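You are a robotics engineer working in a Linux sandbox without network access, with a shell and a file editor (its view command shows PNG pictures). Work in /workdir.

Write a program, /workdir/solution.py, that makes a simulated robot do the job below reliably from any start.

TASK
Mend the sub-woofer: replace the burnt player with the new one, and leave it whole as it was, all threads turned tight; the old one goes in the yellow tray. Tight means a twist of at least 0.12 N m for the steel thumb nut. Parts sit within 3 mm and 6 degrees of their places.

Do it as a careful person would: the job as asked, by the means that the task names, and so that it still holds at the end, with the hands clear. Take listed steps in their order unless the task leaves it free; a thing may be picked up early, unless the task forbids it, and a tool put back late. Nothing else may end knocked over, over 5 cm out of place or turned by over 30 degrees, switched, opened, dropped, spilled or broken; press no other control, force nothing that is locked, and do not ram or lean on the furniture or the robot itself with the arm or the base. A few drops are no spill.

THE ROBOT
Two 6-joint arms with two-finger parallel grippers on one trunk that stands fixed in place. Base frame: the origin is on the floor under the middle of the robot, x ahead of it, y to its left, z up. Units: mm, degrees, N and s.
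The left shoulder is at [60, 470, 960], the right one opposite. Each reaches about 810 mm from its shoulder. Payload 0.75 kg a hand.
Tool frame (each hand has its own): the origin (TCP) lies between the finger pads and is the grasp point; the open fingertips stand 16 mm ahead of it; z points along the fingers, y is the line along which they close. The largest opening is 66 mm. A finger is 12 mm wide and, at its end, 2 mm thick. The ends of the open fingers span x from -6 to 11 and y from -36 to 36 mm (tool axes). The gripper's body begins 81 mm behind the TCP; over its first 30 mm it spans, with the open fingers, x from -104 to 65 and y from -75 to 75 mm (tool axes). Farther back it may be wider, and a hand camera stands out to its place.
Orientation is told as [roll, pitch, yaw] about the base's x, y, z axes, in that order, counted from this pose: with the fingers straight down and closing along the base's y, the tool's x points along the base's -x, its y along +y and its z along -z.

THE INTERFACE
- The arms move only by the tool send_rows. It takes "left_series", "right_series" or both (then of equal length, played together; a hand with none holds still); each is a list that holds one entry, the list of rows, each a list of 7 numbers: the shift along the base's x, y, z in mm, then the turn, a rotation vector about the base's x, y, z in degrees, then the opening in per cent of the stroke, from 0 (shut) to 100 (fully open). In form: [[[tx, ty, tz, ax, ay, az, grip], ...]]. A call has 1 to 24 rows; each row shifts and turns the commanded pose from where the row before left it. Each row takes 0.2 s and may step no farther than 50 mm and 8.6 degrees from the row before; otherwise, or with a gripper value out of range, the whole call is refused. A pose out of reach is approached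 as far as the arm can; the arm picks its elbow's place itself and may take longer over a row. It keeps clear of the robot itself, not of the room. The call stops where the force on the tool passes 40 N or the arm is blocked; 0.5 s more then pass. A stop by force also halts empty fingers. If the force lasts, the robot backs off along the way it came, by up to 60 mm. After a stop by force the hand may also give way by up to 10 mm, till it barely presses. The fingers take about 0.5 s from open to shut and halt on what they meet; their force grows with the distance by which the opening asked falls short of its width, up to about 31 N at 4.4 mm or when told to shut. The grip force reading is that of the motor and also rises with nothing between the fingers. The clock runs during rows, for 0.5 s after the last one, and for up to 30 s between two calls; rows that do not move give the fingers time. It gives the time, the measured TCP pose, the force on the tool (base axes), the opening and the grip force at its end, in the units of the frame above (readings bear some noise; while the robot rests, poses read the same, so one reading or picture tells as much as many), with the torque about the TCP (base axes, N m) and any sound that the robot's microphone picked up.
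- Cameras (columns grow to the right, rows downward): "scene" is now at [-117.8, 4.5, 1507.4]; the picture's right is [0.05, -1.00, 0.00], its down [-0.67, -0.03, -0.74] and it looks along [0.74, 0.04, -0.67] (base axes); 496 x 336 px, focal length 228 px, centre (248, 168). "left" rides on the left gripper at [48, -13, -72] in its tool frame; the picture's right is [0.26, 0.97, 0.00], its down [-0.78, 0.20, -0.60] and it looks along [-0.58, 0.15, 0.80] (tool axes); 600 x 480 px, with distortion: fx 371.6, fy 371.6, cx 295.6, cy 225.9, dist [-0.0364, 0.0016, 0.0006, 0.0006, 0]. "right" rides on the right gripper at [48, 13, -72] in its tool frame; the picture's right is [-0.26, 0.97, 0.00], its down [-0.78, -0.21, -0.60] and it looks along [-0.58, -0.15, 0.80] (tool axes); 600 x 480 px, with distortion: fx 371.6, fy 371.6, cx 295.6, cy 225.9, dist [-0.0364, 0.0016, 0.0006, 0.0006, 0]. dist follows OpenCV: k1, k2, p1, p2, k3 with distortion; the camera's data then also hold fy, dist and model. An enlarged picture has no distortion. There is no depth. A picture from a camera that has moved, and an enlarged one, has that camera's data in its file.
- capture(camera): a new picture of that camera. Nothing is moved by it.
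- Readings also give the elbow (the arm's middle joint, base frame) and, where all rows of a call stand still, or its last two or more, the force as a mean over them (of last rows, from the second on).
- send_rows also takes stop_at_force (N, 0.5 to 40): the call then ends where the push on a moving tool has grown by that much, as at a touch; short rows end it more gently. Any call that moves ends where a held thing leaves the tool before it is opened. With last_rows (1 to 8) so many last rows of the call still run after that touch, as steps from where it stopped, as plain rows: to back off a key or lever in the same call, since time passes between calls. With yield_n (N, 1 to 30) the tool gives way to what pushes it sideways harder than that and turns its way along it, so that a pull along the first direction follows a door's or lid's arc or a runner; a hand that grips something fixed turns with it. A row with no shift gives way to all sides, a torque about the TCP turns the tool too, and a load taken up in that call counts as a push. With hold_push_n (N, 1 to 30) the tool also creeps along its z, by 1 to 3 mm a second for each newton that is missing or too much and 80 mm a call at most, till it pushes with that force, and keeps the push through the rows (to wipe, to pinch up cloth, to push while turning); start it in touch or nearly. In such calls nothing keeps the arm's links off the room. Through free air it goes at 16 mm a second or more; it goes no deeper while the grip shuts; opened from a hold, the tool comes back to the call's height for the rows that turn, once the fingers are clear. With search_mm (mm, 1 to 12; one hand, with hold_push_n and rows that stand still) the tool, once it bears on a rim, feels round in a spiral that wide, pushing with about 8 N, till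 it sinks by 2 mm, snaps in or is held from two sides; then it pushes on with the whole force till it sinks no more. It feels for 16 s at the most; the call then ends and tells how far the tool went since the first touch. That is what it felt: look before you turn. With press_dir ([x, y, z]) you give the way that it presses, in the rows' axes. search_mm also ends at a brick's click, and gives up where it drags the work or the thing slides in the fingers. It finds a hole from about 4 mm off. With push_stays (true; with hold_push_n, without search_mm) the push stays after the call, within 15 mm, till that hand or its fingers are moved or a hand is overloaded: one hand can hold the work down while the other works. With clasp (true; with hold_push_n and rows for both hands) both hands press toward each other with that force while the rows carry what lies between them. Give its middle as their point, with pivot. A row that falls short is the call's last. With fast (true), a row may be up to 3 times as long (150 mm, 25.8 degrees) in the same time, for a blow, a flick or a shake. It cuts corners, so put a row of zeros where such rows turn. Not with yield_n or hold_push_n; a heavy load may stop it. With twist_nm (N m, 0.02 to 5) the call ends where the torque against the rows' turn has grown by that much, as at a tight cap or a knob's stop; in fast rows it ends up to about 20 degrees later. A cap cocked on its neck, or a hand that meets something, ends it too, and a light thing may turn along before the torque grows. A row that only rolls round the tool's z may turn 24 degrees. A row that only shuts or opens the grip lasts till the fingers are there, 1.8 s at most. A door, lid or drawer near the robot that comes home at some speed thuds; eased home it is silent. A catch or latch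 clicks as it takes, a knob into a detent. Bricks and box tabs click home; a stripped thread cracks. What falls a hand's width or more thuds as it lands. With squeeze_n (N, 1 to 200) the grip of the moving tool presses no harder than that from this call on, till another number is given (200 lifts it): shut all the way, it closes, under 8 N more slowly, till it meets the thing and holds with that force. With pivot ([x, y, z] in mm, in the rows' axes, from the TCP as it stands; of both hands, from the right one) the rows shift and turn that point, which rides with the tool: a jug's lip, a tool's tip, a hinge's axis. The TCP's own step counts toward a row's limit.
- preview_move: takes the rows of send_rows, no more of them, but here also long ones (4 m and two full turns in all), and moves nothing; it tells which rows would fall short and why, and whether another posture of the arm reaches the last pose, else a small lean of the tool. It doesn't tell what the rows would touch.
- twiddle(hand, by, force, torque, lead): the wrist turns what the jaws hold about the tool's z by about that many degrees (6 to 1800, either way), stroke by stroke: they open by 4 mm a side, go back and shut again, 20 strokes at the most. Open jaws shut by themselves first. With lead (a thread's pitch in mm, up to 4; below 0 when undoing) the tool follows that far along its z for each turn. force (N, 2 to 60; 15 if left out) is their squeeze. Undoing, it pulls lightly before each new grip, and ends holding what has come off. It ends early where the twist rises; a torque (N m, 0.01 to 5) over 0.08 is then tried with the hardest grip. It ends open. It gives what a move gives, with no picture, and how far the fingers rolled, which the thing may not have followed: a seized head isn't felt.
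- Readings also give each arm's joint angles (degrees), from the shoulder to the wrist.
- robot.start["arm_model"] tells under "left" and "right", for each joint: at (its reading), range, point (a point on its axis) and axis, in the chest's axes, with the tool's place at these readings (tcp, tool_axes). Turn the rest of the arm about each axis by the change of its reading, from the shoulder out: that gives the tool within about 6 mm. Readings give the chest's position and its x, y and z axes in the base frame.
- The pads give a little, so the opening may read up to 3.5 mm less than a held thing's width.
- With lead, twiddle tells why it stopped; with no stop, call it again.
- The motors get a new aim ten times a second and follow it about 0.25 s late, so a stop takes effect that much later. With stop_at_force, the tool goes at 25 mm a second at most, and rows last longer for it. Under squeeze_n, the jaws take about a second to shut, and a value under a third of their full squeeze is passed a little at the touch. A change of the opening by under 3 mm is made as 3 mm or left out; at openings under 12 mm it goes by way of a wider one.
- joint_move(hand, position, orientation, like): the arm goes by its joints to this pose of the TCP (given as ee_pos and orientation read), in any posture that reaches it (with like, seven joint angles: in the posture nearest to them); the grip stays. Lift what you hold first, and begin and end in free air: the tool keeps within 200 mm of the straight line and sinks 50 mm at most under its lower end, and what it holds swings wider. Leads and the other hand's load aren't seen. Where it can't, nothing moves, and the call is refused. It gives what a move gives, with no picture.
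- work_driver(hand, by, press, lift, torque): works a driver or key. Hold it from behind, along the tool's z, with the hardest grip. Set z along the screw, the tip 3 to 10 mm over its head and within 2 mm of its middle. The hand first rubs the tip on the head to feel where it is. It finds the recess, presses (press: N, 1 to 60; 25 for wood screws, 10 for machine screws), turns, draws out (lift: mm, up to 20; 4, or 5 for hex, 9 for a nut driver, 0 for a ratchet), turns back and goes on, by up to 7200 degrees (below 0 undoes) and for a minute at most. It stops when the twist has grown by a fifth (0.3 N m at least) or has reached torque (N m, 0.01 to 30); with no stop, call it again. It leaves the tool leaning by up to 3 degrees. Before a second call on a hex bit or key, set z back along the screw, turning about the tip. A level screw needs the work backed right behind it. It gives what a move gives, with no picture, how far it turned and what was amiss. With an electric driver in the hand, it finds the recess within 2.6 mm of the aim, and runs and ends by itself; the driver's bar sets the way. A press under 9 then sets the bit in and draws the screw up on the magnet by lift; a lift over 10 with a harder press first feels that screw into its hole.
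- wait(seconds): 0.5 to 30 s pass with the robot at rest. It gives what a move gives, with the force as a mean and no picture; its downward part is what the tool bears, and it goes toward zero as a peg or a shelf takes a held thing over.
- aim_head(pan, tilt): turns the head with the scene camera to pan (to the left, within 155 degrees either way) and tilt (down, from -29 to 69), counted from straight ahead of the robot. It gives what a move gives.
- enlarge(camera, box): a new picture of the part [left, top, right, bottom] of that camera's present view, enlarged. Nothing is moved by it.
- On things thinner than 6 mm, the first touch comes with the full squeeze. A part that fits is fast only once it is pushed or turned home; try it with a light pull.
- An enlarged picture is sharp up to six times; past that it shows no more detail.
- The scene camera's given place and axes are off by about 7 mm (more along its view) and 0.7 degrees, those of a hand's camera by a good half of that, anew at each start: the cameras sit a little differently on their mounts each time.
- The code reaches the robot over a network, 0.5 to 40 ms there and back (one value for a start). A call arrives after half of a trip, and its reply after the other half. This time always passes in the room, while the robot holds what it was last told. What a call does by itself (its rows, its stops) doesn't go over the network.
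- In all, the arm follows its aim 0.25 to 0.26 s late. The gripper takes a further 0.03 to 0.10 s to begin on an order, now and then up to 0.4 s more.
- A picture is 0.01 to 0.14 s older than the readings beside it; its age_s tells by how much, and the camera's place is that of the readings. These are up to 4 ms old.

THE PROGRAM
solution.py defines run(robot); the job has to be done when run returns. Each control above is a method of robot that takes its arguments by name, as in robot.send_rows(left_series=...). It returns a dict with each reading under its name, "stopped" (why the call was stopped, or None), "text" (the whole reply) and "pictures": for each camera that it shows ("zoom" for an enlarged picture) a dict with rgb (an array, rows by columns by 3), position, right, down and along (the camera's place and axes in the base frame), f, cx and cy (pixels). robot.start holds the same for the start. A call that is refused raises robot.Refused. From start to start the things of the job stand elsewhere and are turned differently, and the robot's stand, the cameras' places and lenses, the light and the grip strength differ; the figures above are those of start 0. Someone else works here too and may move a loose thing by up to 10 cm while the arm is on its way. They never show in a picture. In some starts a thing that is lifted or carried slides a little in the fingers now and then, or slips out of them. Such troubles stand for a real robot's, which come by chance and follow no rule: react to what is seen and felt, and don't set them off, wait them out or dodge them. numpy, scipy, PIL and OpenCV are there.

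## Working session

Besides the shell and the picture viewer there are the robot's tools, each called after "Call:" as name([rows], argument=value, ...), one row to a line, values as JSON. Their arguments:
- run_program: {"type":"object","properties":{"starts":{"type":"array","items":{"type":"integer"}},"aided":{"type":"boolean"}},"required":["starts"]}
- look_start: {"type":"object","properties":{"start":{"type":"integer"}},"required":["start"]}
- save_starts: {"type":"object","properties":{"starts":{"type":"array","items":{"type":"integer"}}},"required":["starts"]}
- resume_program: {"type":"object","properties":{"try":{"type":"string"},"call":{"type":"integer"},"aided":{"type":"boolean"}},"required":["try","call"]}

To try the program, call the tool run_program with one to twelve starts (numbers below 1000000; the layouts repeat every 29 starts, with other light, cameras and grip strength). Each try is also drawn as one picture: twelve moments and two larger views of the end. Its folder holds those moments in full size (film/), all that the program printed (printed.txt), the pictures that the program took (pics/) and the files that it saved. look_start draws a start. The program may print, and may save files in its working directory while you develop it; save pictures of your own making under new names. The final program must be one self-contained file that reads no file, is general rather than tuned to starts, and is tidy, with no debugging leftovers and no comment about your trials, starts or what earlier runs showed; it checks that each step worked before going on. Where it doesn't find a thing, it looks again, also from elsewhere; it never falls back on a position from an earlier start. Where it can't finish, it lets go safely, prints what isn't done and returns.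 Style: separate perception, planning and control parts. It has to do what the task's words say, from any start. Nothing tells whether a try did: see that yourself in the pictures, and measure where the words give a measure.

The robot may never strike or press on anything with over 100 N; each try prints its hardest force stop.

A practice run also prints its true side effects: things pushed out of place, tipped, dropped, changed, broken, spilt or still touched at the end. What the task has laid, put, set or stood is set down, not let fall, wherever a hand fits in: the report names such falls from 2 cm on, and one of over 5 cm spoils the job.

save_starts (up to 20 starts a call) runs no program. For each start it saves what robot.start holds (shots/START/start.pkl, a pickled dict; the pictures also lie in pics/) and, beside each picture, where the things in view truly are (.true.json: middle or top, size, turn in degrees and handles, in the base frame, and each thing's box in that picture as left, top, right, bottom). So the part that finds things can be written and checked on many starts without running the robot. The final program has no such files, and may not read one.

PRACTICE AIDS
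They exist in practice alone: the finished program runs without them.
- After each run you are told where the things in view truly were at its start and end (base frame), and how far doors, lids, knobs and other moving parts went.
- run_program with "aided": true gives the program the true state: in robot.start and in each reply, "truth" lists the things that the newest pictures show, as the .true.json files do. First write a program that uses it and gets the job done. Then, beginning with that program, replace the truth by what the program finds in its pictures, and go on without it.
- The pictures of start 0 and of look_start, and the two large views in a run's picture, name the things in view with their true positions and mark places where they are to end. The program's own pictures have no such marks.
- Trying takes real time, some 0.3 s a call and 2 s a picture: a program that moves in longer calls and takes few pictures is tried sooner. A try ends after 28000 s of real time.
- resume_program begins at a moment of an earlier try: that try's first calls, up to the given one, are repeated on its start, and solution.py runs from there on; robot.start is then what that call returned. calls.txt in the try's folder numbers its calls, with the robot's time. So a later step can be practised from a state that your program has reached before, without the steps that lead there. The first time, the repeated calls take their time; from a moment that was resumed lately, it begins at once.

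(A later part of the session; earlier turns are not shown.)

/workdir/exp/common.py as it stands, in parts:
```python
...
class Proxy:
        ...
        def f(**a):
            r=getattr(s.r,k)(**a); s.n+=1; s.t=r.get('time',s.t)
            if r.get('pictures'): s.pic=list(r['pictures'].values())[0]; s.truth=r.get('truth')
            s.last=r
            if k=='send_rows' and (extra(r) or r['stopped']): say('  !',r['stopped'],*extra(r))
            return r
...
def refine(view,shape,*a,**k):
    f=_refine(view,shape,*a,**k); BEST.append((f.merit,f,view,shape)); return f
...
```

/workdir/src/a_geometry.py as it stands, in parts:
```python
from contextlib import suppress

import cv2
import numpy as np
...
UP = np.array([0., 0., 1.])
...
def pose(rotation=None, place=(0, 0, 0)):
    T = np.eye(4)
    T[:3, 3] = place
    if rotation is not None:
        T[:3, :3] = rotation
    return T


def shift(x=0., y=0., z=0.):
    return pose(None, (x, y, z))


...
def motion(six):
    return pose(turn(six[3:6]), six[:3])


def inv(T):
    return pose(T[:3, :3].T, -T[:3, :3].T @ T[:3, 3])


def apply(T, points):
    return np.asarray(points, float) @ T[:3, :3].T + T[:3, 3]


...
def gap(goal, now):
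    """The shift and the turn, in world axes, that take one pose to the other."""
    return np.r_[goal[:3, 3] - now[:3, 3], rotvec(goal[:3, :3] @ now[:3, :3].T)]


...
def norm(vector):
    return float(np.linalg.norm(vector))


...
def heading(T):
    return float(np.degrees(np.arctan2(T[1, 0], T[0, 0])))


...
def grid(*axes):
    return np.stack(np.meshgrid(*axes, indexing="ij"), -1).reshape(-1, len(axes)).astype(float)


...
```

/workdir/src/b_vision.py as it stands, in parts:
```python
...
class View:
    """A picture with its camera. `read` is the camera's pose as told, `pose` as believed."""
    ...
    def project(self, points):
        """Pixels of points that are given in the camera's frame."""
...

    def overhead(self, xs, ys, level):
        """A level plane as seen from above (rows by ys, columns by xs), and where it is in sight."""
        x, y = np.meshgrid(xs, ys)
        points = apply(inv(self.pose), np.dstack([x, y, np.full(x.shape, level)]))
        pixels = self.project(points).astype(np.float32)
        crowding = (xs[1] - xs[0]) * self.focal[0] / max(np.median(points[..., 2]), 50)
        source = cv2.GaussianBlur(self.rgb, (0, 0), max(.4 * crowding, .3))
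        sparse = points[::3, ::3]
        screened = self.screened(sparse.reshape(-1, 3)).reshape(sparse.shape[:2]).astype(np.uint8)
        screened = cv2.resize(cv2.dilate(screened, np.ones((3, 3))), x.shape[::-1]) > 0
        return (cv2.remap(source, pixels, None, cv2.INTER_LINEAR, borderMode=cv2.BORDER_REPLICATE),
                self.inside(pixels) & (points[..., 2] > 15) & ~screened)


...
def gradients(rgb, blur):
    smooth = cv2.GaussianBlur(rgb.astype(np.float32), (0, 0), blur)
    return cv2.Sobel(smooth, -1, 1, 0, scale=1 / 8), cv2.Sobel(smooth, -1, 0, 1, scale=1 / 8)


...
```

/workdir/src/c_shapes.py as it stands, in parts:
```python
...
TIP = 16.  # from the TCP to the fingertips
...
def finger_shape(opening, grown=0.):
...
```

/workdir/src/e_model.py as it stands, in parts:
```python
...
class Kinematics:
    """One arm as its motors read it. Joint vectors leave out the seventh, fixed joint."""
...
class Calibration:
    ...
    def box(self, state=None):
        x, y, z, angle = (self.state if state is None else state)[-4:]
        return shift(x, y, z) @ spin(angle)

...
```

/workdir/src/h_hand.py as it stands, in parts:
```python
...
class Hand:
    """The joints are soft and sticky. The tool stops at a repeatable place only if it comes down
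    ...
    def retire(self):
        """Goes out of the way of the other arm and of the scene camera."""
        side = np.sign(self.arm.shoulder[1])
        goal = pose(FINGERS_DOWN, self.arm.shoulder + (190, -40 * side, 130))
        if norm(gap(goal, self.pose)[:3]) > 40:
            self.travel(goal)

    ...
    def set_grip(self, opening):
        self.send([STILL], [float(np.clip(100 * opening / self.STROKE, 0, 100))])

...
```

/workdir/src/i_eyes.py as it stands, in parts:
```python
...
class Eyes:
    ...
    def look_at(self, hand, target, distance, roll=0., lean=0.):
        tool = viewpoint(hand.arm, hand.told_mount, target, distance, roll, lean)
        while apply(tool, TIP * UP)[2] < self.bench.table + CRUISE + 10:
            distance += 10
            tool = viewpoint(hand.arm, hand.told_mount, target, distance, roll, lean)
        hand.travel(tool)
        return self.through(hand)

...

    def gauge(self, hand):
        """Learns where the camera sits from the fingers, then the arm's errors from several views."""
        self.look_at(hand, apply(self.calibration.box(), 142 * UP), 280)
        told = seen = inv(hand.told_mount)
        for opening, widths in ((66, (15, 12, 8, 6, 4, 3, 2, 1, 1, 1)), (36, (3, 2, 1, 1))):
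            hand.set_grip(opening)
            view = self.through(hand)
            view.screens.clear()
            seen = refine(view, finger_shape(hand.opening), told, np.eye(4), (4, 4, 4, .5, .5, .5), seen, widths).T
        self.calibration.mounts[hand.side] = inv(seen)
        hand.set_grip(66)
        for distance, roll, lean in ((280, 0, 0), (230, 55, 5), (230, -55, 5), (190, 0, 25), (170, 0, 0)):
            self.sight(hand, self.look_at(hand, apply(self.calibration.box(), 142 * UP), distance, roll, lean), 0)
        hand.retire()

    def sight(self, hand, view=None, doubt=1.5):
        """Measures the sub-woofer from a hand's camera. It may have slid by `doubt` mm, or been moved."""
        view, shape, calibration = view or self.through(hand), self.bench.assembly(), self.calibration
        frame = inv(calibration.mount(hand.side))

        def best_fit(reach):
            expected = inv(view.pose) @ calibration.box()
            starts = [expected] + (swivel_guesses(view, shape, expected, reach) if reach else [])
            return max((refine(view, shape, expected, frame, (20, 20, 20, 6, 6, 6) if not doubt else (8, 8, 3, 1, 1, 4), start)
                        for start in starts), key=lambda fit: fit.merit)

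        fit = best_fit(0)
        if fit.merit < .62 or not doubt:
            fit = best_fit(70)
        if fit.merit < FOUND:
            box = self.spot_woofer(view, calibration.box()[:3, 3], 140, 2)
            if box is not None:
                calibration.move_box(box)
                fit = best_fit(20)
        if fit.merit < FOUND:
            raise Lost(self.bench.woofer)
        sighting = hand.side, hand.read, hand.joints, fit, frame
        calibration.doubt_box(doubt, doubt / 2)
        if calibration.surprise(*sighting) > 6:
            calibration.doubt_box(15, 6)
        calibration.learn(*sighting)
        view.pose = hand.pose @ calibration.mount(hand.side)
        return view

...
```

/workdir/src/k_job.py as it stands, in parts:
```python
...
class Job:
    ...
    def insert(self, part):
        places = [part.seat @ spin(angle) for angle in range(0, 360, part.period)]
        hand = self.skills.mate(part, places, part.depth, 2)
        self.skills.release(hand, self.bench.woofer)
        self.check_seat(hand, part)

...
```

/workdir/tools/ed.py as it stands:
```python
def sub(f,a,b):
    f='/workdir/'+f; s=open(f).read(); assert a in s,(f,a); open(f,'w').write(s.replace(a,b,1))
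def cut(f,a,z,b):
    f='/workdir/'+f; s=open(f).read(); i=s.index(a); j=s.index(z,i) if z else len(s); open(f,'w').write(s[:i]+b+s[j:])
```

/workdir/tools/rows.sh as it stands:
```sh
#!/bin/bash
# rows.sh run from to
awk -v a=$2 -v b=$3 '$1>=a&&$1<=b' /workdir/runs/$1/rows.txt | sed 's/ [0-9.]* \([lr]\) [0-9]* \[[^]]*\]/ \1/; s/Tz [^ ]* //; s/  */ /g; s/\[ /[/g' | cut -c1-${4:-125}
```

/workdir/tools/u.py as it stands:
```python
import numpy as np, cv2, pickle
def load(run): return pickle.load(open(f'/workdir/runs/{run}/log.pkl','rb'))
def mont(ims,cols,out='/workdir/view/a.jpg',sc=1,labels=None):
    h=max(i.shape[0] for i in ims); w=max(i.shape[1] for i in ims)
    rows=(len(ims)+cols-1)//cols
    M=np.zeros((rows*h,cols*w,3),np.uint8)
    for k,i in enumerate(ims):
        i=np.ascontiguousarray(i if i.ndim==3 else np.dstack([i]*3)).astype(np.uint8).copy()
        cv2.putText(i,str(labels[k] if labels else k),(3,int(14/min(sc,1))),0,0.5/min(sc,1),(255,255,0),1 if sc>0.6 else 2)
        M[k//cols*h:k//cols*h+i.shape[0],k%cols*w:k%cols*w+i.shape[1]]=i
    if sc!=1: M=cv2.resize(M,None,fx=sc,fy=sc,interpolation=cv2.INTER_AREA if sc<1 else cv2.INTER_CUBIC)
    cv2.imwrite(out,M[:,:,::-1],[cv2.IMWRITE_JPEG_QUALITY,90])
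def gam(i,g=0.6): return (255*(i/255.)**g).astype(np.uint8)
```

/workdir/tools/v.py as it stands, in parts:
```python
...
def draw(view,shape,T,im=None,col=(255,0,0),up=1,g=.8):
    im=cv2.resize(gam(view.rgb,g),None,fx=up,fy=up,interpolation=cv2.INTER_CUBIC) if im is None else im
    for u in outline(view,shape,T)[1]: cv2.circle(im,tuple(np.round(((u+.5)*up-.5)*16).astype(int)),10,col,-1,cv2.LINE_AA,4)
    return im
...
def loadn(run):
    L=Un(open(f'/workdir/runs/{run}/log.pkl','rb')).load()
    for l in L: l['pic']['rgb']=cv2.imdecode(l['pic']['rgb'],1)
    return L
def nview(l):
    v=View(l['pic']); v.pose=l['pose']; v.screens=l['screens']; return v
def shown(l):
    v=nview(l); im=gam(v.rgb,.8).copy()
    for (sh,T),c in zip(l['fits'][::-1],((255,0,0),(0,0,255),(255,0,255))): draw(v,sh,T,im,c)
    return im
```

```bash
cd /workdir && cat > /tmp/a.py <<'E'
import os
exec(open('/workdir/tools/v.py').read())
np.set_printoptions(precision=1,suppress=True,linewidth=200)
L=loadn('035_start11'); S=[l for l in L if l['tag'].startswith('0:') and 'box' in l]
for l in S: print(l['n'],l['tag'],l['box'][:3,3],round(heading(l['box']),1),len(l['fits']))
print([ (t['centre'],t['yaw']) for t in S[0]['truth'] if t['name']=='small sub-woofer'])
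F=[l for l in S if l['fits']][:6]
mont([shown(l) for l in F],3,sc=.75,labels=['%d %s'%(l['n'],l['tag']) for l in F])
E
python3 /tmp/a.py
```

```text
9 0:left [492.4 138.  730.3] -0.3 0
11 0:left [492.4 138.  730.3] -0.3 0
13 0:left [492.4 138.  730.3] -0.3 0
16 0:left [492.4 138.  730.3] -0.3 1
18 0:left [504.1 148.4 745.8] -0.7 1
21 0:left [503.2 156.6 751.6] -1.3 1
23 0:left [501.5 148.4 747.3] -1.4 1
25 0:left [500.9 154.2 746.8] 0.9 1
29 0:right [504.9 151.8 760.6] 0.5 0
31 0:right [504.9 151.8 760.6] 0.5 0
33 0:right [504.9 151.8 760.6] 0.5 0
36 0:right [504.9 151.8 760.6] 0.5 1
38 0:right [495.9 140.  758.5] -1.3 1
41 0:right [496.3 140.3 757.4] -1.2 1
43 0:right [496.3 140.4 754.8] -1.6 1
45 0:right [497.1 141.3 753.4] -1.5 1
[([495.0, 150.0, 817.0], -90.0)]
```

View /workdir/view/a.jpg

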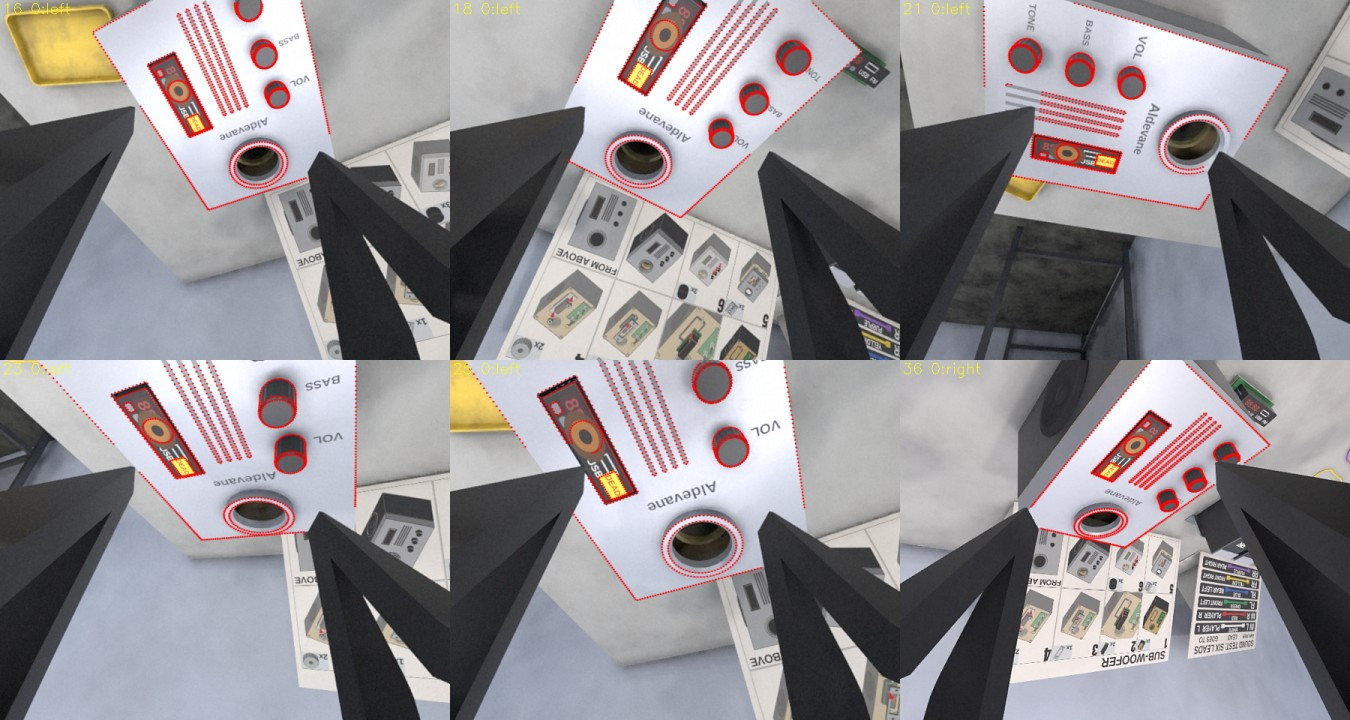

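```bash
cd /workdir && cat > /tmp/a.py <<'E'
import os
exec(open('/workdir/tools/v.py').read())
np.set_printoptions(precision=1,suppress=True,linewidth=200)
L=loadn('035_start11'); S=[l for l in L if l['tag'].startswith('0:') and 'box' in l and l['fits']]
print([ t for t in S[0]['truth'] if 'panel' in t['name']])
rng=np.random.default_rng(0); ims=[]
for l in S[:5]:
    v=nview(l); sh,T=l['fits'][-1]; fr=T@shift(-30,0,142)
    R=[]
    for k in range(25):
        st=fr@motion(rng.normal(size=6)*(1,.5,4,2,2,.3))@inv(fr)@T if k else T
        R.append(refine(v,sh,st,fr,(20,20,20,6,6,6)))
    b=max(R,key=lambda f:f.merit)
    print(l['n'],v.focal,v.centre,np.round(v.dist*1000),'m0 %.2f best %.2f'%(R[0].merit,b.merit),gap(inv(T)@b.T@shift(-30,0,142),shift(-30,0,142)))
    if l['n'] in (21,25):
        c=v.project(apply(T,(62,0,146))).astype(int); 
        for TT in (None,b.T):
            im=draw(v,sh,TT,up=3) if TT is not None else cv2.resize(v.rgb,None,fx=3,fy=3,interpolation=cv2.INTER_CUBIC)
            ims.append(im[3*(c[1]-70):3*(c[1]+80),3*(c[0]-100):3*(c[0]+100)])
mont(ims,2,sc=1)
E
python3 /tmp/a.py
```

```text
[{'name': 'sub-woofer face panel', 'centre': [495.0, 150.0, 870.0], 'size': [150.0, 210.0, 40.0], 'yaw': -90.0, 'tilt': 0, 'foot_top_z': [850.0, 890.0]}]
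16 [371.6 371.6] [295.1 225.4] [-36.   2.   1.   1.   0.] m0 0.83 best 0.83 [ 0.3 -0.1 -1.  -0.   0.  -0. ]
18 [371.6 371.6] [295.1 225.4] [-36.   2.   1.   1.   0.] m0 0.82 best 0.82 [ 0.2  0.2 -0.9 -0.  -0.  -0. ]
21 [371.6 371.6] [295.1 225.4] [-36.   2.   1.   1.   0.] m0 0.83 best 0.83 [ 0.  -0.5 -0.9  0.   0.  -0. ]
23 [371.6 371.6] [295.1 225.4] [-36.   2.   1.   1.   0.] m0 0.79 best 0.79 [ 0.5 -0.3 -0.6  0.   0.1 -0. ]
25 [371.6 371.6] [295.1 225.4] [-36.   2.   1.   1.   0.] m0 0.82 best 0.82 [ 0.2 -0.1 -0.7  0.   0.  -0. ]
```

View /workdir/view/a.jpg

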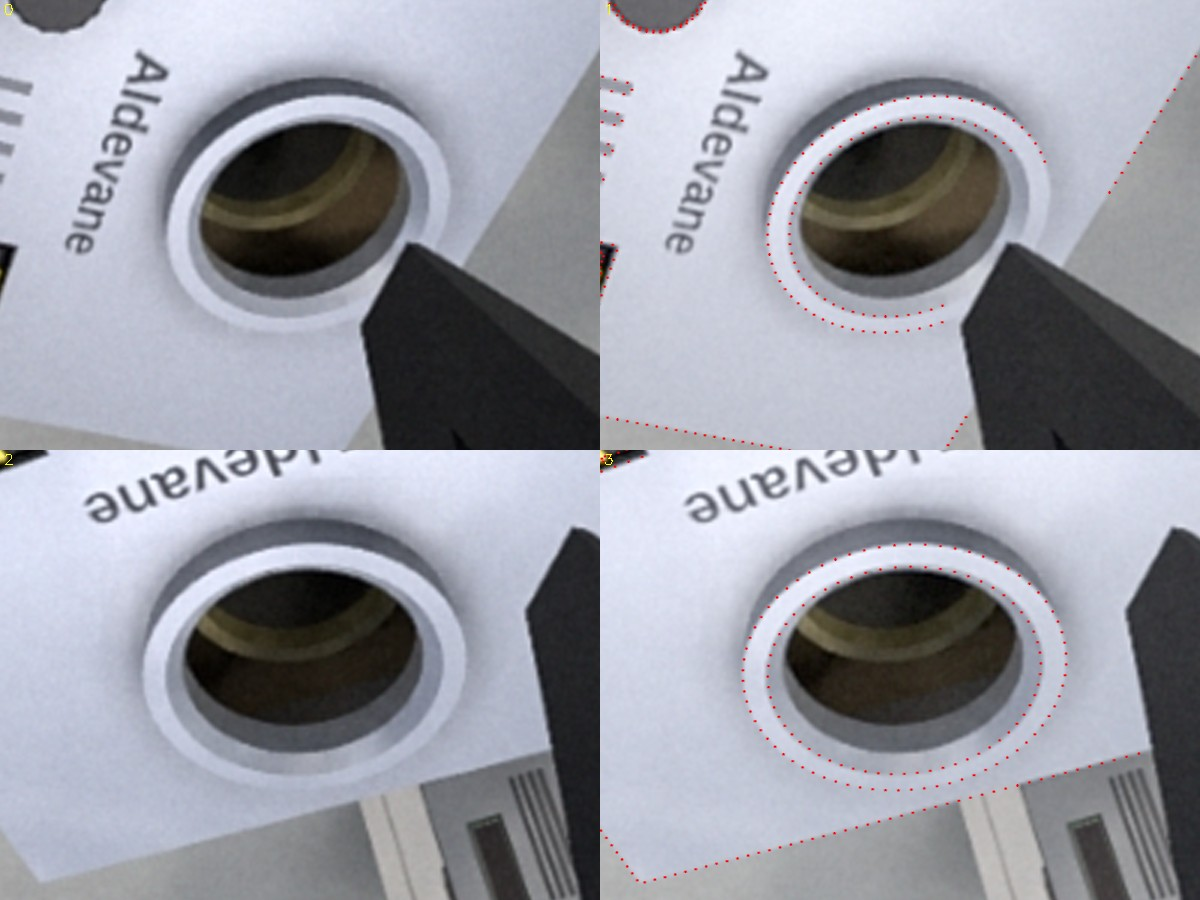

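```bash
cd /workdir && cat > /tmp/a.py <<'E'
import os
exec(open('/workdir/tools/v.py').read())
np.set_printoptions(precision=1,suppress=True,linewidth=200)
L=loadn('035_start11'); S=[l for l in L if l['tag'].startswith('0:') and 'box' in l]
ims=[]
for l,m in ((S[1],S[3]),(S[2],S[3]),(S[9],S[11]),(S[10],S[11])):
    v=nview(l); v.screens=[]; print(l['opening'],l['mount'][:3,3],gap(m['mount'],l['mount']))
    im=draw(v,finger_shape(l['opening']),inv(m['mount']),g=.6); draw(v,finger_shape(l['opening']),inv(l['mount']),im,(0,0,255)); ims.append(im)
mont(ims,2,sc=1)
E
python3 /tmp/a.py
```

```text
66.0 [ 47.7 -11.5 -72.2] [ 1.9 -2.7 -4.7 -0.3 -1.3  0.5]
36.0 [ 47.7 -11.5 -72.2] [ 1.9 -2.7 -4.7 -0.3 -1.3  0.5]
66.0 [ 48.6  13.7 -72.5] [ 1.3 -0.4  4.4  0.1 -0.   0. ]
36.0 [ 48.6  13.7 -72.5] [ 1.3 -0.4  4.4  0.1 -0.   0. ]
```

View /workdir/view/a.jpg

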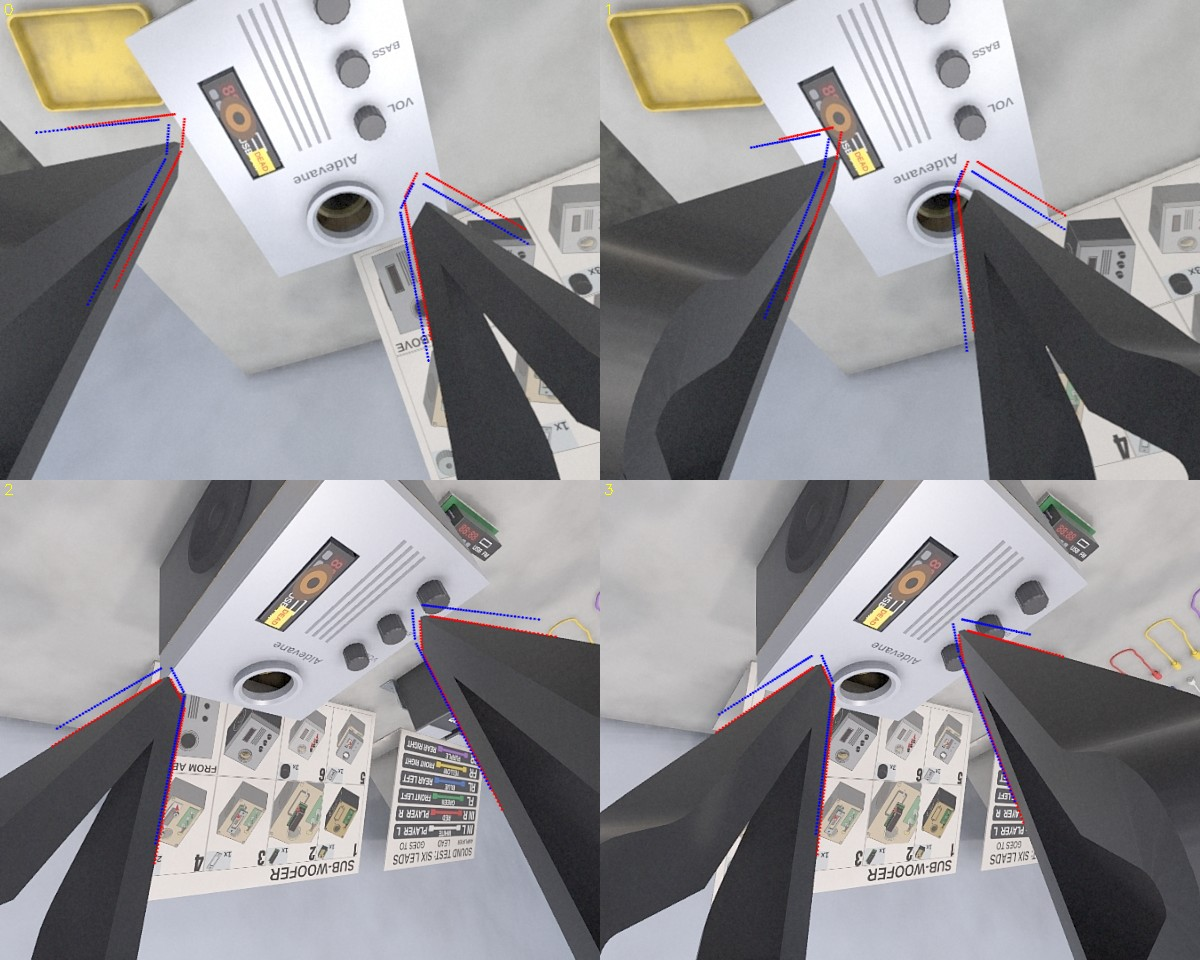

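```bash
cd /workdir && ls shots | wc -l && cat > /tmp/a.py <<'E'
import os,time
exec(open('/workdir/tools/v.py').read())
np.set_printoptions(precision=1,suppress=True,linewidth=200)
def fit_fingers(shots,told):
    best=(0,None)
    for start in grid(*[(0,-6,6)]*3):
        T,merits=told@shift(*start),[]
        for (view,opening),widths in zip(shots,((12,8,6,4,3,2,1,1,1),(3,2,1,1))):
            fit=refine(view,finger_shape(opening),told,np.eye(4),(4,4,4,.5,.5,.5),T,widths); T=fit.T; merits.append(fit.merit)
        ALL.append((min(merits),T))
        best=max(best,(min(merits),T),key=lambda b:b[0])
    return best
for s in (1,3,5,10,11,12,14,17):
    L=loadn('035_start%d'%s); S=[l for l in L if l['tag'].startswith('0:') and 'box' in l]
    for a,b,m in (S[1:4],S[9:12]):
        sh=[(View(l['pic']),l['opening']) for l in (a,b)]; ALL=[]; t=time.time()
        me,T=fit_fingers(sh,inv(a['mount']))
        near=[norm(gap(inv(x),inv(T)))<1.5 for _,x in ALL]
        print(s,'%.2f'%me,gap(inv(T),a['mount']),'vs old',round(norm(gap(inv(T),m['mount'])),1),'hits',sum(near),'false best %.2f'%max([0]+[q for (q,_),n in zip(ALL,near) if not n]),'%.1fs'%(time.time()-t))
out=[]
for d in sorted(glob.glob('shots/*/start.pkl')):
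    st=pickle.load(open(d,'rb'))
    for side in ('left','right'):
        v=View(st['pictures'][side]); told=inv(inv(Kinematics(st,side).tool)@v.read); ALL=[]
        me,T=fit_fingers([(v,st[side+'_grip_width'])],told); near=[norm(gap(inv(x),inv(T)))<1.5 for _,x in ALL]
        out.append(np.r_[me,sum(near),gap(inv(T),inv(told))])
out=np.array(out); np.set_printoptions(precision=2); print(out.min(0),out.max(0),out.mean(0),out.std(0),sep='\n')
E
python3 /tmp/a.py
```

```text
29
1 0.80 [ 7.5  0.3 -2.   0.1 -0.2 -0.1] vs old 0.0 hits 8 false best 0.70 0.5s
1 0.79 [ 3.2  1.3 -9.7 -0.4 -0.1 -0.2] vs old 0.0 hits 5 false best 0.77 0.6s
3 0.85 [ 3.3 -5.  -6.4  0.3 -0.2  0.1] vs old 0.0 hits 7 false best 0.76 0.6s
3 0.75 [ 2.   4.  -4.6 -0.2 -0.2  0.3] vs old 6.3 hits 6 false best 0.75 0.5s
5 0.81 [-0.8  0.7  5.  -0.1  0.  -0.1] vs old 0.0 hits 8 false best 0.68 0.5s
5 0.82 [-0.3  3.6 -0.8  0.  -0.3  0.1] vs old 0.0 hits 9 false best 0.79 0.5s
10 0.81 [-4.5  0.4 -0.1 -0.2  0.2 -0.3] vs old 0.0 hits 12 false best 0.73 0.5s
10 0.74 [ 0.4 -2.  -3.3  0.3 -0.1  0.2] vs old 0.0 hits 11 false best 0.73 0.5s
11 0.87 [ 3.8 -3.2  3.5  0.4 -0.1  0.1] vs old 8.6 hits 7 false best 0.70 0.5s
11 0.80 [ 1.3 -0.4  4.4  0.1 -0.   0. ] vs old 0.0 hits 6 false best 0.78 0.5s
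12 0.81 [-1.4 -2.4 -3.3  0.   0.1 -0.4] vs old 0.0 hits 10 false best 0.74 0.5s
12 0.73 [-4.4 -7.5 12.8 -1.   0.2 -1.7] vs old 9.8 hits 2 false best 0.71 0.5s
14 0.85 [ 4.8 -1.7 -8.4  0.1 -0.   0. ] vs old 0.0 hits 8 false best 0.75 0.6s
14 0.75 [-5.2 -3.5  3.4 -0.3 -0.2 -1. ] vs old 8.5 hits 6 false best 0.75 0.6s
17 0.77 [ 2.5 -1.1  0.6 -0.1  0.  -0.3] vs old 0.0 hits 12 false best 0.73 0.5s
17 0.73 [-0.8 -8.7  5.2 -0.6 -0.1 -1.8] vs old 10.4 hits 2 false best 0.67 0.5s
[  0.5    1.   -11.97  -8.34  -9.77  -0.69  -0.48  -1.73]
[ 0.93 13.    7.65  5.24  8.83  0.56  0.57  0.52]
[ 0.76  7.76 -0.1  -0.8  -0.79 -0.02 -0.07 -0.11]
[0.1  2.88 3.77 2.66 4.21 0.26 0.2  0.43]
```

```bash
cd /workdir && cat > /tmp/a.py <<'E'
import os,time,copy
exec(open('/workdir/tools/v.py').read())
np.set_printoptions(precision=1,suppress=True,linewidth=200)
def silhouettes(view):
    plain=copy.copy(view)
    plain.gradients=gradients(np.clip(view.rgb,.42*view.white,.6*view.white),.8)
    return plain
def fit_fingers(shots,told):
    def fits(T,views,widths):
        out=[]
        for view,(_,opening) in zip(views,shots):
            out.append(refine(view,finger_shape(opening),told,np.eye(4),(4,4,4,.4,.4,.4),T,widths))
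            T,widths=out[-1].T,widths[-3:]
        return out
    dark=[silhouettes(v) for v,_ in shots]
    for start in grid(*[(0,-6,6)]*3):
        f=fits(told@shift(*start),dark,(12,8,6,4,3,2,1.5,1.5)); ALL.append((np.mean([x.merit for x in f]),f[-1].T))
    me,T=max(ALL,key=lambda b:b[0])
    f=fits(T,[v for v,_ in shots],(1.5,1,1,1))
    return me,T,f
ims=[]
for s in (1,3,5,10,11,12,14,17):
    L=loadn('035_start%d'%s); S=[l for l in L if l['tag'].startswith('0:') and 'box' in l]
    for a,b,m in (S[1:4],S[9:12]):
        sh=[(View(l['pic']),l['opening']) for l in (a,b)]; ALL=[]; t=time.time()
        me,T0,f=fit_fingers(sh,inv(a['mount'])); T=f[-1].T
        near=[norm(gap(inv(x),inv(T0)))<1.5 for _,x in ALL]
        print(s,'%.2f'%me,gap(inv(T),a['mount']),'vs old',round(norm(gap(inv(T),m['mount'])),1),'hits',sum(near),'false %.2f'%max([0]+[q for (q,_),n in zip(ALL,near) if not n]),'two',apply(inv(f[0].T)@T,TIP*UP)-TIP*UP)
        if norm(gap(inv(T),m['mount']))>1.2: ims.append(draw(sh[1][0],finger_shape(sh[1][1]),T,g=.6)[80:420,80:520])
out=[]
for d in sorted(glob.glob('shots/*/start.pkl')):
    st=pickle.load(open(d,'rb'))
    for side in ('left','right'):
        v=View(st['pictures'][side]); told=inv(inv(Kinematics(st,side).tool)@v.read); ALL=[]
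        me,T0,f=fit_fingers([(v,st[side+'_grip_width'])],told); T=f[-1].T; near=[norm(gap(inv(x),inv(T0)))<1.5 for _,x in ALL]
        out.append(np.r_[me,sum(near),gap(inv(T),inv(told))])
out=np.array(out); np.set_printoptions(precision=2); print(out.min(0),out.max(0),out.mean(0),out.std(0),sep='\n')
mont(ims,3,sc=1)
E
python3 /tmp/a.py
```

```text
1 0.73 [ 7.5  0.3 -2.   0.1 -0.2 -0.1] vs old 0.0 hits 23 false 0.19 two [-0.1 -0.  -0.1]
1 0.73 [ 3.2  1.4 -9.7 -0.3 -0.1 -0.2] vs old 0.1 hits 23 false 0.33 two [-0.  -0.  -0.1]
3 0.75 [ 3.3 -5.1 -6.4  0.3 -0.2  0.1] vs old 0.1 hits 18 false 0.35 two [ 0.1 -0.1 -0.3]
3 0.69 [ 2.   4.  -4.6 -0.2 -0.2  0.2] vs old 6.3 hits 24 false 0.22 two [ 0.   0.1 -0.3]
5 0.71 [-0.7  0.7  5.  -0.1  0.  -0.1] vs old 0.0 hits 23 false 0.32 two [ 0.  -0.  -0.2]
5 0.77 [-0.3  3.6 -0.8  0.  -0.3  0.1] vs old 0.0 hits 21 false 0.32 two [-0. -0. -0.]
10 0.76 [-4.5  0.4 -0.1 -0.2  0.2 -0.3] vs old 0.0 hits 22 false 0.46 two [ 0.1 -0.  -0.4]
10 0.71 [ 0.4 -2.  -3.3  0.2 -0.1  0.2] vs old 0.1 hits 24 false 0.22 two [ 0.   0.  -0.3]
11 0.79 [ 3.8 -3.3  3.5  0.4 -0.1  0. ] vs old 8.6 hits 11 false 0.32 two [ 0.  -0.  -0.2]
11 0.70 [ 1.3 -0.5  4.4  0.1 -0.  -0. ] vs old 0.0 hits 16 false 0.48 two [-0.  -0.  -0.1]
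12 0.76 [-1.4 -2.4 -3.2  0.   0.1 -0.4] vs old 0.0 hits 24 false 0.38 two [ 0.1 -0.1 -0.4]
12 0.67 [-1.8 -2.7  5.  -0.2  0.1  0.4] vs old 0.0 hits 22 false 0.31 two [ 0.1  0.1 -0.4]
14 0.76 [ 4.8 -1.7 -8.4  0.1 -0.   0. ] vs old 0.0 hits 20 false 0.38 two [ 0.  -0.1 -0.3]
14 0.68 [-3.3  0.3 -3.7  0.1 -0.1  0.5] vs old 0.1 hits 22 false 0.34 two [ 0.   0.  -0.2]
17 0.72 [ 2.5 -1.1  0.6 -0.1  0.  -0.3] vs old 0.1 hits 17 false 0.51 two [-0.1 -0.  -0. ]
17 0.67 [ 2.1 -3.9 -3.3  0.1 -0.2  0.2] vs old 0.0 hits 20 false 0.50 two [ 0.   0.  -0.1]
[  0.31   2.   -14.49  -5.27  -9.79  -0.66  -0.46  -0.54]
[ 0.89 27.   17.48  6.66 11.98  0.54  0.55  0.5 ]
[ 0.62 17.19  0.23 -0.35 -0.63 -0.01 -0.08 -0.05]
[0.14 5.98 4.56 2.59 4.64 0.24 0.18 0.25]
```

View /workdir/view/a.jpg

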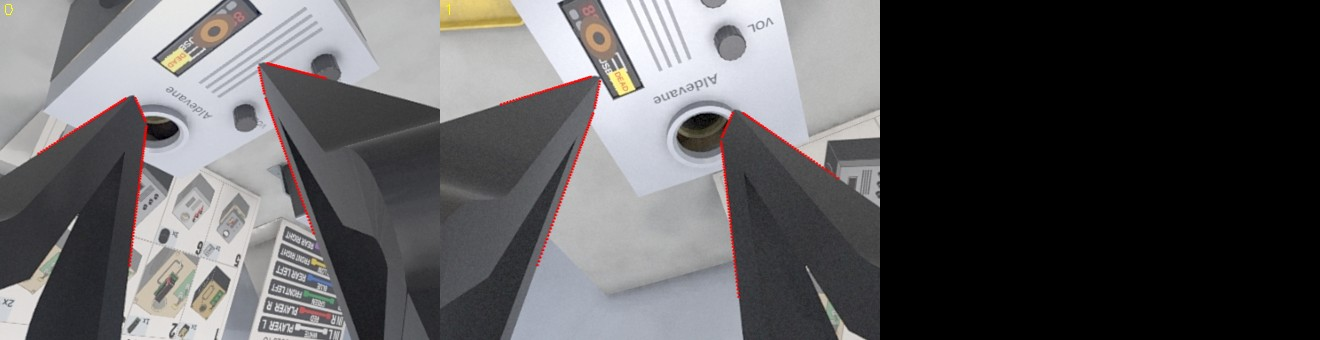

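```bash
cd /workdir && python3 - <<'E'
s=open('/tmp/a.py').read(); exec(s[:s.index('ims=[]')])
R=[]
for d in sorted(glob.glob('shots/*/start.pkl')):
    st=pickle.load(open(d,'rb'))
    for side in ('left','right'):
        v=View(st['pictures'][side]); told=inv(inv(Kinematics(st,side).tool)@v.read); ALL=[]
        me,T0,f=fit_fingers([(v,st[side+'_grip_width'])],told); R.append((me,d[6:8]+side[0]+' %.2f w%d'%(me,v.white),draw(v,finger_shape(66),f[-1].T,g=1)))
R.sort(key=lambda r:r[0]); mont([r[2] for r in R[:8]],4,sc=.5,labels=[r[1] for r in R[:8]])
E
```

```text
(no output)
```

View /workdir/view/a.jpg

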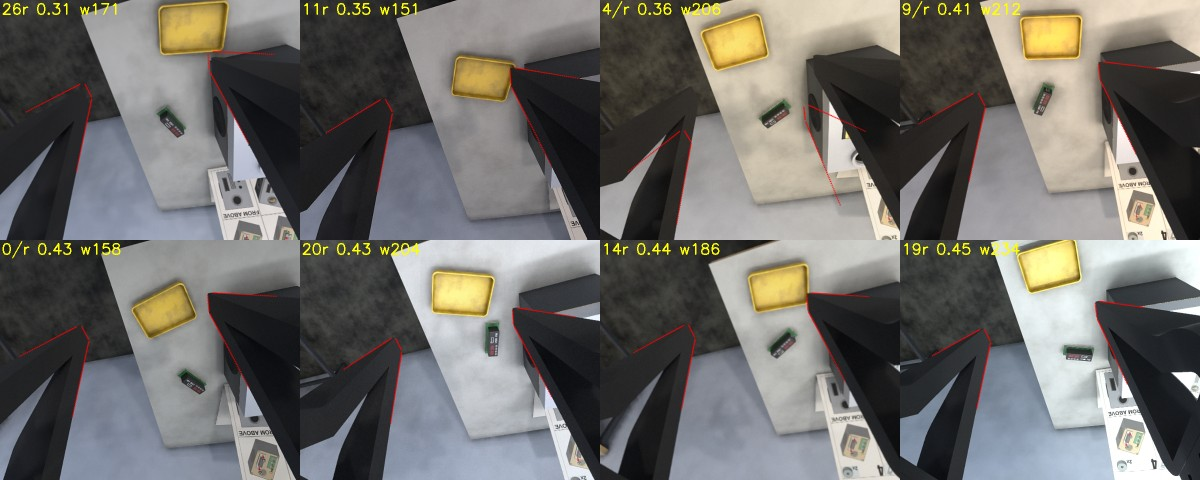

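```bash
cd /workdir && python3 - <<'E'
exec(open('tools/ed.py').read())
sub('src/a_geometry.py','from contextlib import suppress\n','from contextlib import suppress\nfrom copy import copy\n')
sub('src/b_vision.py','''    def overhead(self, xs, ys, level):''','''    def silhouettes(self):
        """The view with no edges but those between dark things and bright ones."""
        view = copy(self)
        view.gradients = gradients(np.clip(self.rgb, .42 * self.white, .6 * self.white), .8)
        return view

    def overhead(self, xs, ys, level):''')
s=open('src/b_vision.py').read()
open('src/b_vision.py','w').write(s+'''def fit_fingers(views, shapes, told):
    """Fits the tool's pose in its camera to the fingers at several openings; gives a score and the pose."""
    def fit_all(views, T, widths):
        merits = []
        for view, shape in zip(views, shapes):
            fit = refine(view, shape, told, np.eye(4), (4, 4, 4, .4, .4, .4), T, widths)
            T, widths, merits = fit.T, widths[-3:], merits + [fit.merit]
        return np.mean(merits), T

    plain = [view.silhouettes() for view in views]
    score, T = max((fit_all(plain, told @ shift(*start), (12, 8, 6, 4, 3, 2, 1.5, 1.5))
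                    for start in grid(*[(0, -6, 6)] * 3)), key=lambda found: found[0])
    return score, fit_all(views, T, (1.5, 1, 1, 1))[1]


''')
cut('src/i_eyes.py','    def gauge(self, hand):','    def sight(self','''    def gauge(self, hand):
        """Learns where the camera sits from the fingers, then the arm's errors from several views."""
        stations = (280, 0, 0), (230, 55, 5), (230, -55, 5), (190, 0, 25), (170, 0, 0)
        best = 0.
        for station in stations:
            self.look_at(hand, apply(self.calibration.box(), 142 * UP), *station)
            views, shapes = [], []
            for opening in (36, Hand.STROKE):
                hand.set_grip(opening)
                views.insert(0, View(self.robot.capture(camera=hand.side)["pictures"][hand.side]))
                shapes.insert(0, finger_shape(hand.opening))
            score, seen = fit_fingers(views, shapes, inv(hand.told_mount))
            if score > best:
                best, self.calibration.mounts[hand.side] = score, inv(seen)
            if best > .6:
                break
        for station in stations:
            self.sight(hand, self.look_at(hand, apply(self.calibration.box(), 142 * UP), *station), 0)
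        hand.retire()

''')
E
grep -n "MISHAP\|pull\|STEP" runs/035_start10/full.txt | head -12 | cut -c1-150; tools/rows.sh 035_start10 76 95 150
```

```text
1:   0    0 STEP 0 find the things
7:  52   96 STEP 1 bring the sub-woofer within reach
10:  74  136 STEP 2 pull off knob 1
12:  92  157   pull (12, 32) False Fmin -22.7 w 17.0
14:  94  160   ** MISHAP the knob 1 does not come off ['lay', 'bring', 'lift']
15: 101  176   ** MISHAP the knob 1 is not where it was expected ['lay', 'bring', 'grasp']
19: 110  194   ** MISHAP no way was found to move the knob 1 ['lay', 'bring', 'leg']
20: 110  194   ** MISHAP no way was found to move the knob 1 ['lay', 'bring', 'leg']
21: 110  194   ** MISHAP no way was found to move the knob 1 ['lay', 'bring', 'leg']
22: 110  194   ** MISHAP no way was found to move the knob 1 ['lay', 'bring', 'leg']
77 l tip [-74. 37.6 146.5] F [0.7 -0.3 2.6] w 32.9 lag [-0.4 0.6 0.5 0. -0.2 0.1]
78 l tip [-73.7 37.7 146.2] F [1.5 -1.7 7.3] w 17.0 lag [-0.2 0. 0.3 -0. 0.1 -0.1]
80 l tip [-73.7 37.7 146.1] F [2.3 -3. 3.4] w 17.0 lag [1.6 -1.9 5.4 -0.7 -0.4 -0. ]
81 l tip [-73.8 37.7 146.2] F [1.9 -0.8 -1.3] w 17.0 lag [2.1 -2.5 8.3 -0.9 -0.6 -0. ]
82 l tip [-73.9 37.8 146.2] F [-2.5 4.2 -10.1] w 17.0 lag [3. -3.6 11.3 -1.2 -0.9 -0. ]
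83 l tip [-73.8 37.7 146.2] F [-2.6 1.5 -9.4] w 17.0 lag [3.9 -4.7 14.3 -1.6 -1.1 -0. ]
84 l tip [-73.8 37.6 146.2] F [0.7 -2.1 -10.3] w 17.0 lag [4.8 -5.7 17.3 -2. -1.4 -0. ]
85 l tip [-73.9 37.6 146.3] F [0.3 0.5 -14.3] w 17.0 lag [5.8 -6.7 20.3 -2.3 -1.7 -0. ]
86 l tip [-73.8 37.5 146.5] F [-1. 0.8 -16.5] w 17.0 lag [6.6 -7.6 23.1 -2.7 -2. -0.1]
87 l tip [-73.8 37.4 146.7] F [-2.2 2.3 -18.3] w 17.0 lag [7.5 -8.4 25.9 -3. -2.2 -0.2]
88 l tip [-74. 36.2 147.1] F [-0.6 -1.1 -16.3] w 17.0 lag [8.5 -8.2 28.4 -3.2 -2.3 -0.1]
89 l tip [-73.9 36. 147.5] F [-1.5 0.7 -19.2] w 17.0 lag [9.2 -8. 31. -3.5 -2.6 -0.1]
90 l tip [-72.7 35.8 149.2] F [1.4 -4.4 -19.4] w 17.0 lag [8.8 -7.9 32.3 -3.6 -2.9 -0.1]
91 l tip [-72.5 35.8 149.7] F [3.3 -4.6 -20.7] w 17.0 lag [8.3 -7.4 34.9 -3.7 -3.1 -0.1]
92 l tip [-72.2 35.5 149.8] F [5.4 -6.9 -22.7] w 17.0 lag [7.9 -7. 37.7 -4. -3.2 -0.1]
93 l tip [-70.4 33.3 157.5] F [1.9 -1.9 7.7] w 17.0 lag [0.1 -0.1 -2.3 0.4 0.5 -0.2] heard: pop
94 l tip [-70.1 33. 157.6] F [1.9 -2.1 0.7] w 32.9 lag [-0.2 0.2 -2.4 0.5 0.6 -0.1]
95 l tip [-70.9 33.4 177.9] F [1. 0.8 -4.8] w 32.9 lag [2.4 -3.1 15.7 -1.6 -1.1 -0.3]
```

```bash
cd /workdir && ls runs/035_start3/ runs/035_start3/film | head -40 | tr '\n' ' '; python3 -c "
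import cv2,glob
f=sorted(glob.glob('runs/035_start3/film/*'));print(cv2.imread(f[3]).shape)
import numpy as np
cv2.imwrite('view/a.jpg',np.hstack([cv2.imread(f[k]) for k in (3,8)]))"
```

```text
runs/035_start3/: calls.txt film film.png full.txt log.pkl pics printed.txt rows.txt solution.py state1.pkl state10.pkl state11.pkl state2.pkl state3.pkl state4.pkl state5.pkl state6.pkl state7.pkl state8.pkl state9.pkl  runs/035_start3/film: 00_0s.png 01_33s.png 02_76s.png 03_111s.png 04_155s.png 05_222s.png 06_280s.png 07_404s.png 08_569s.png 09_706s.png 10_816s.png 11_929s.png (400, 640, 3)
```

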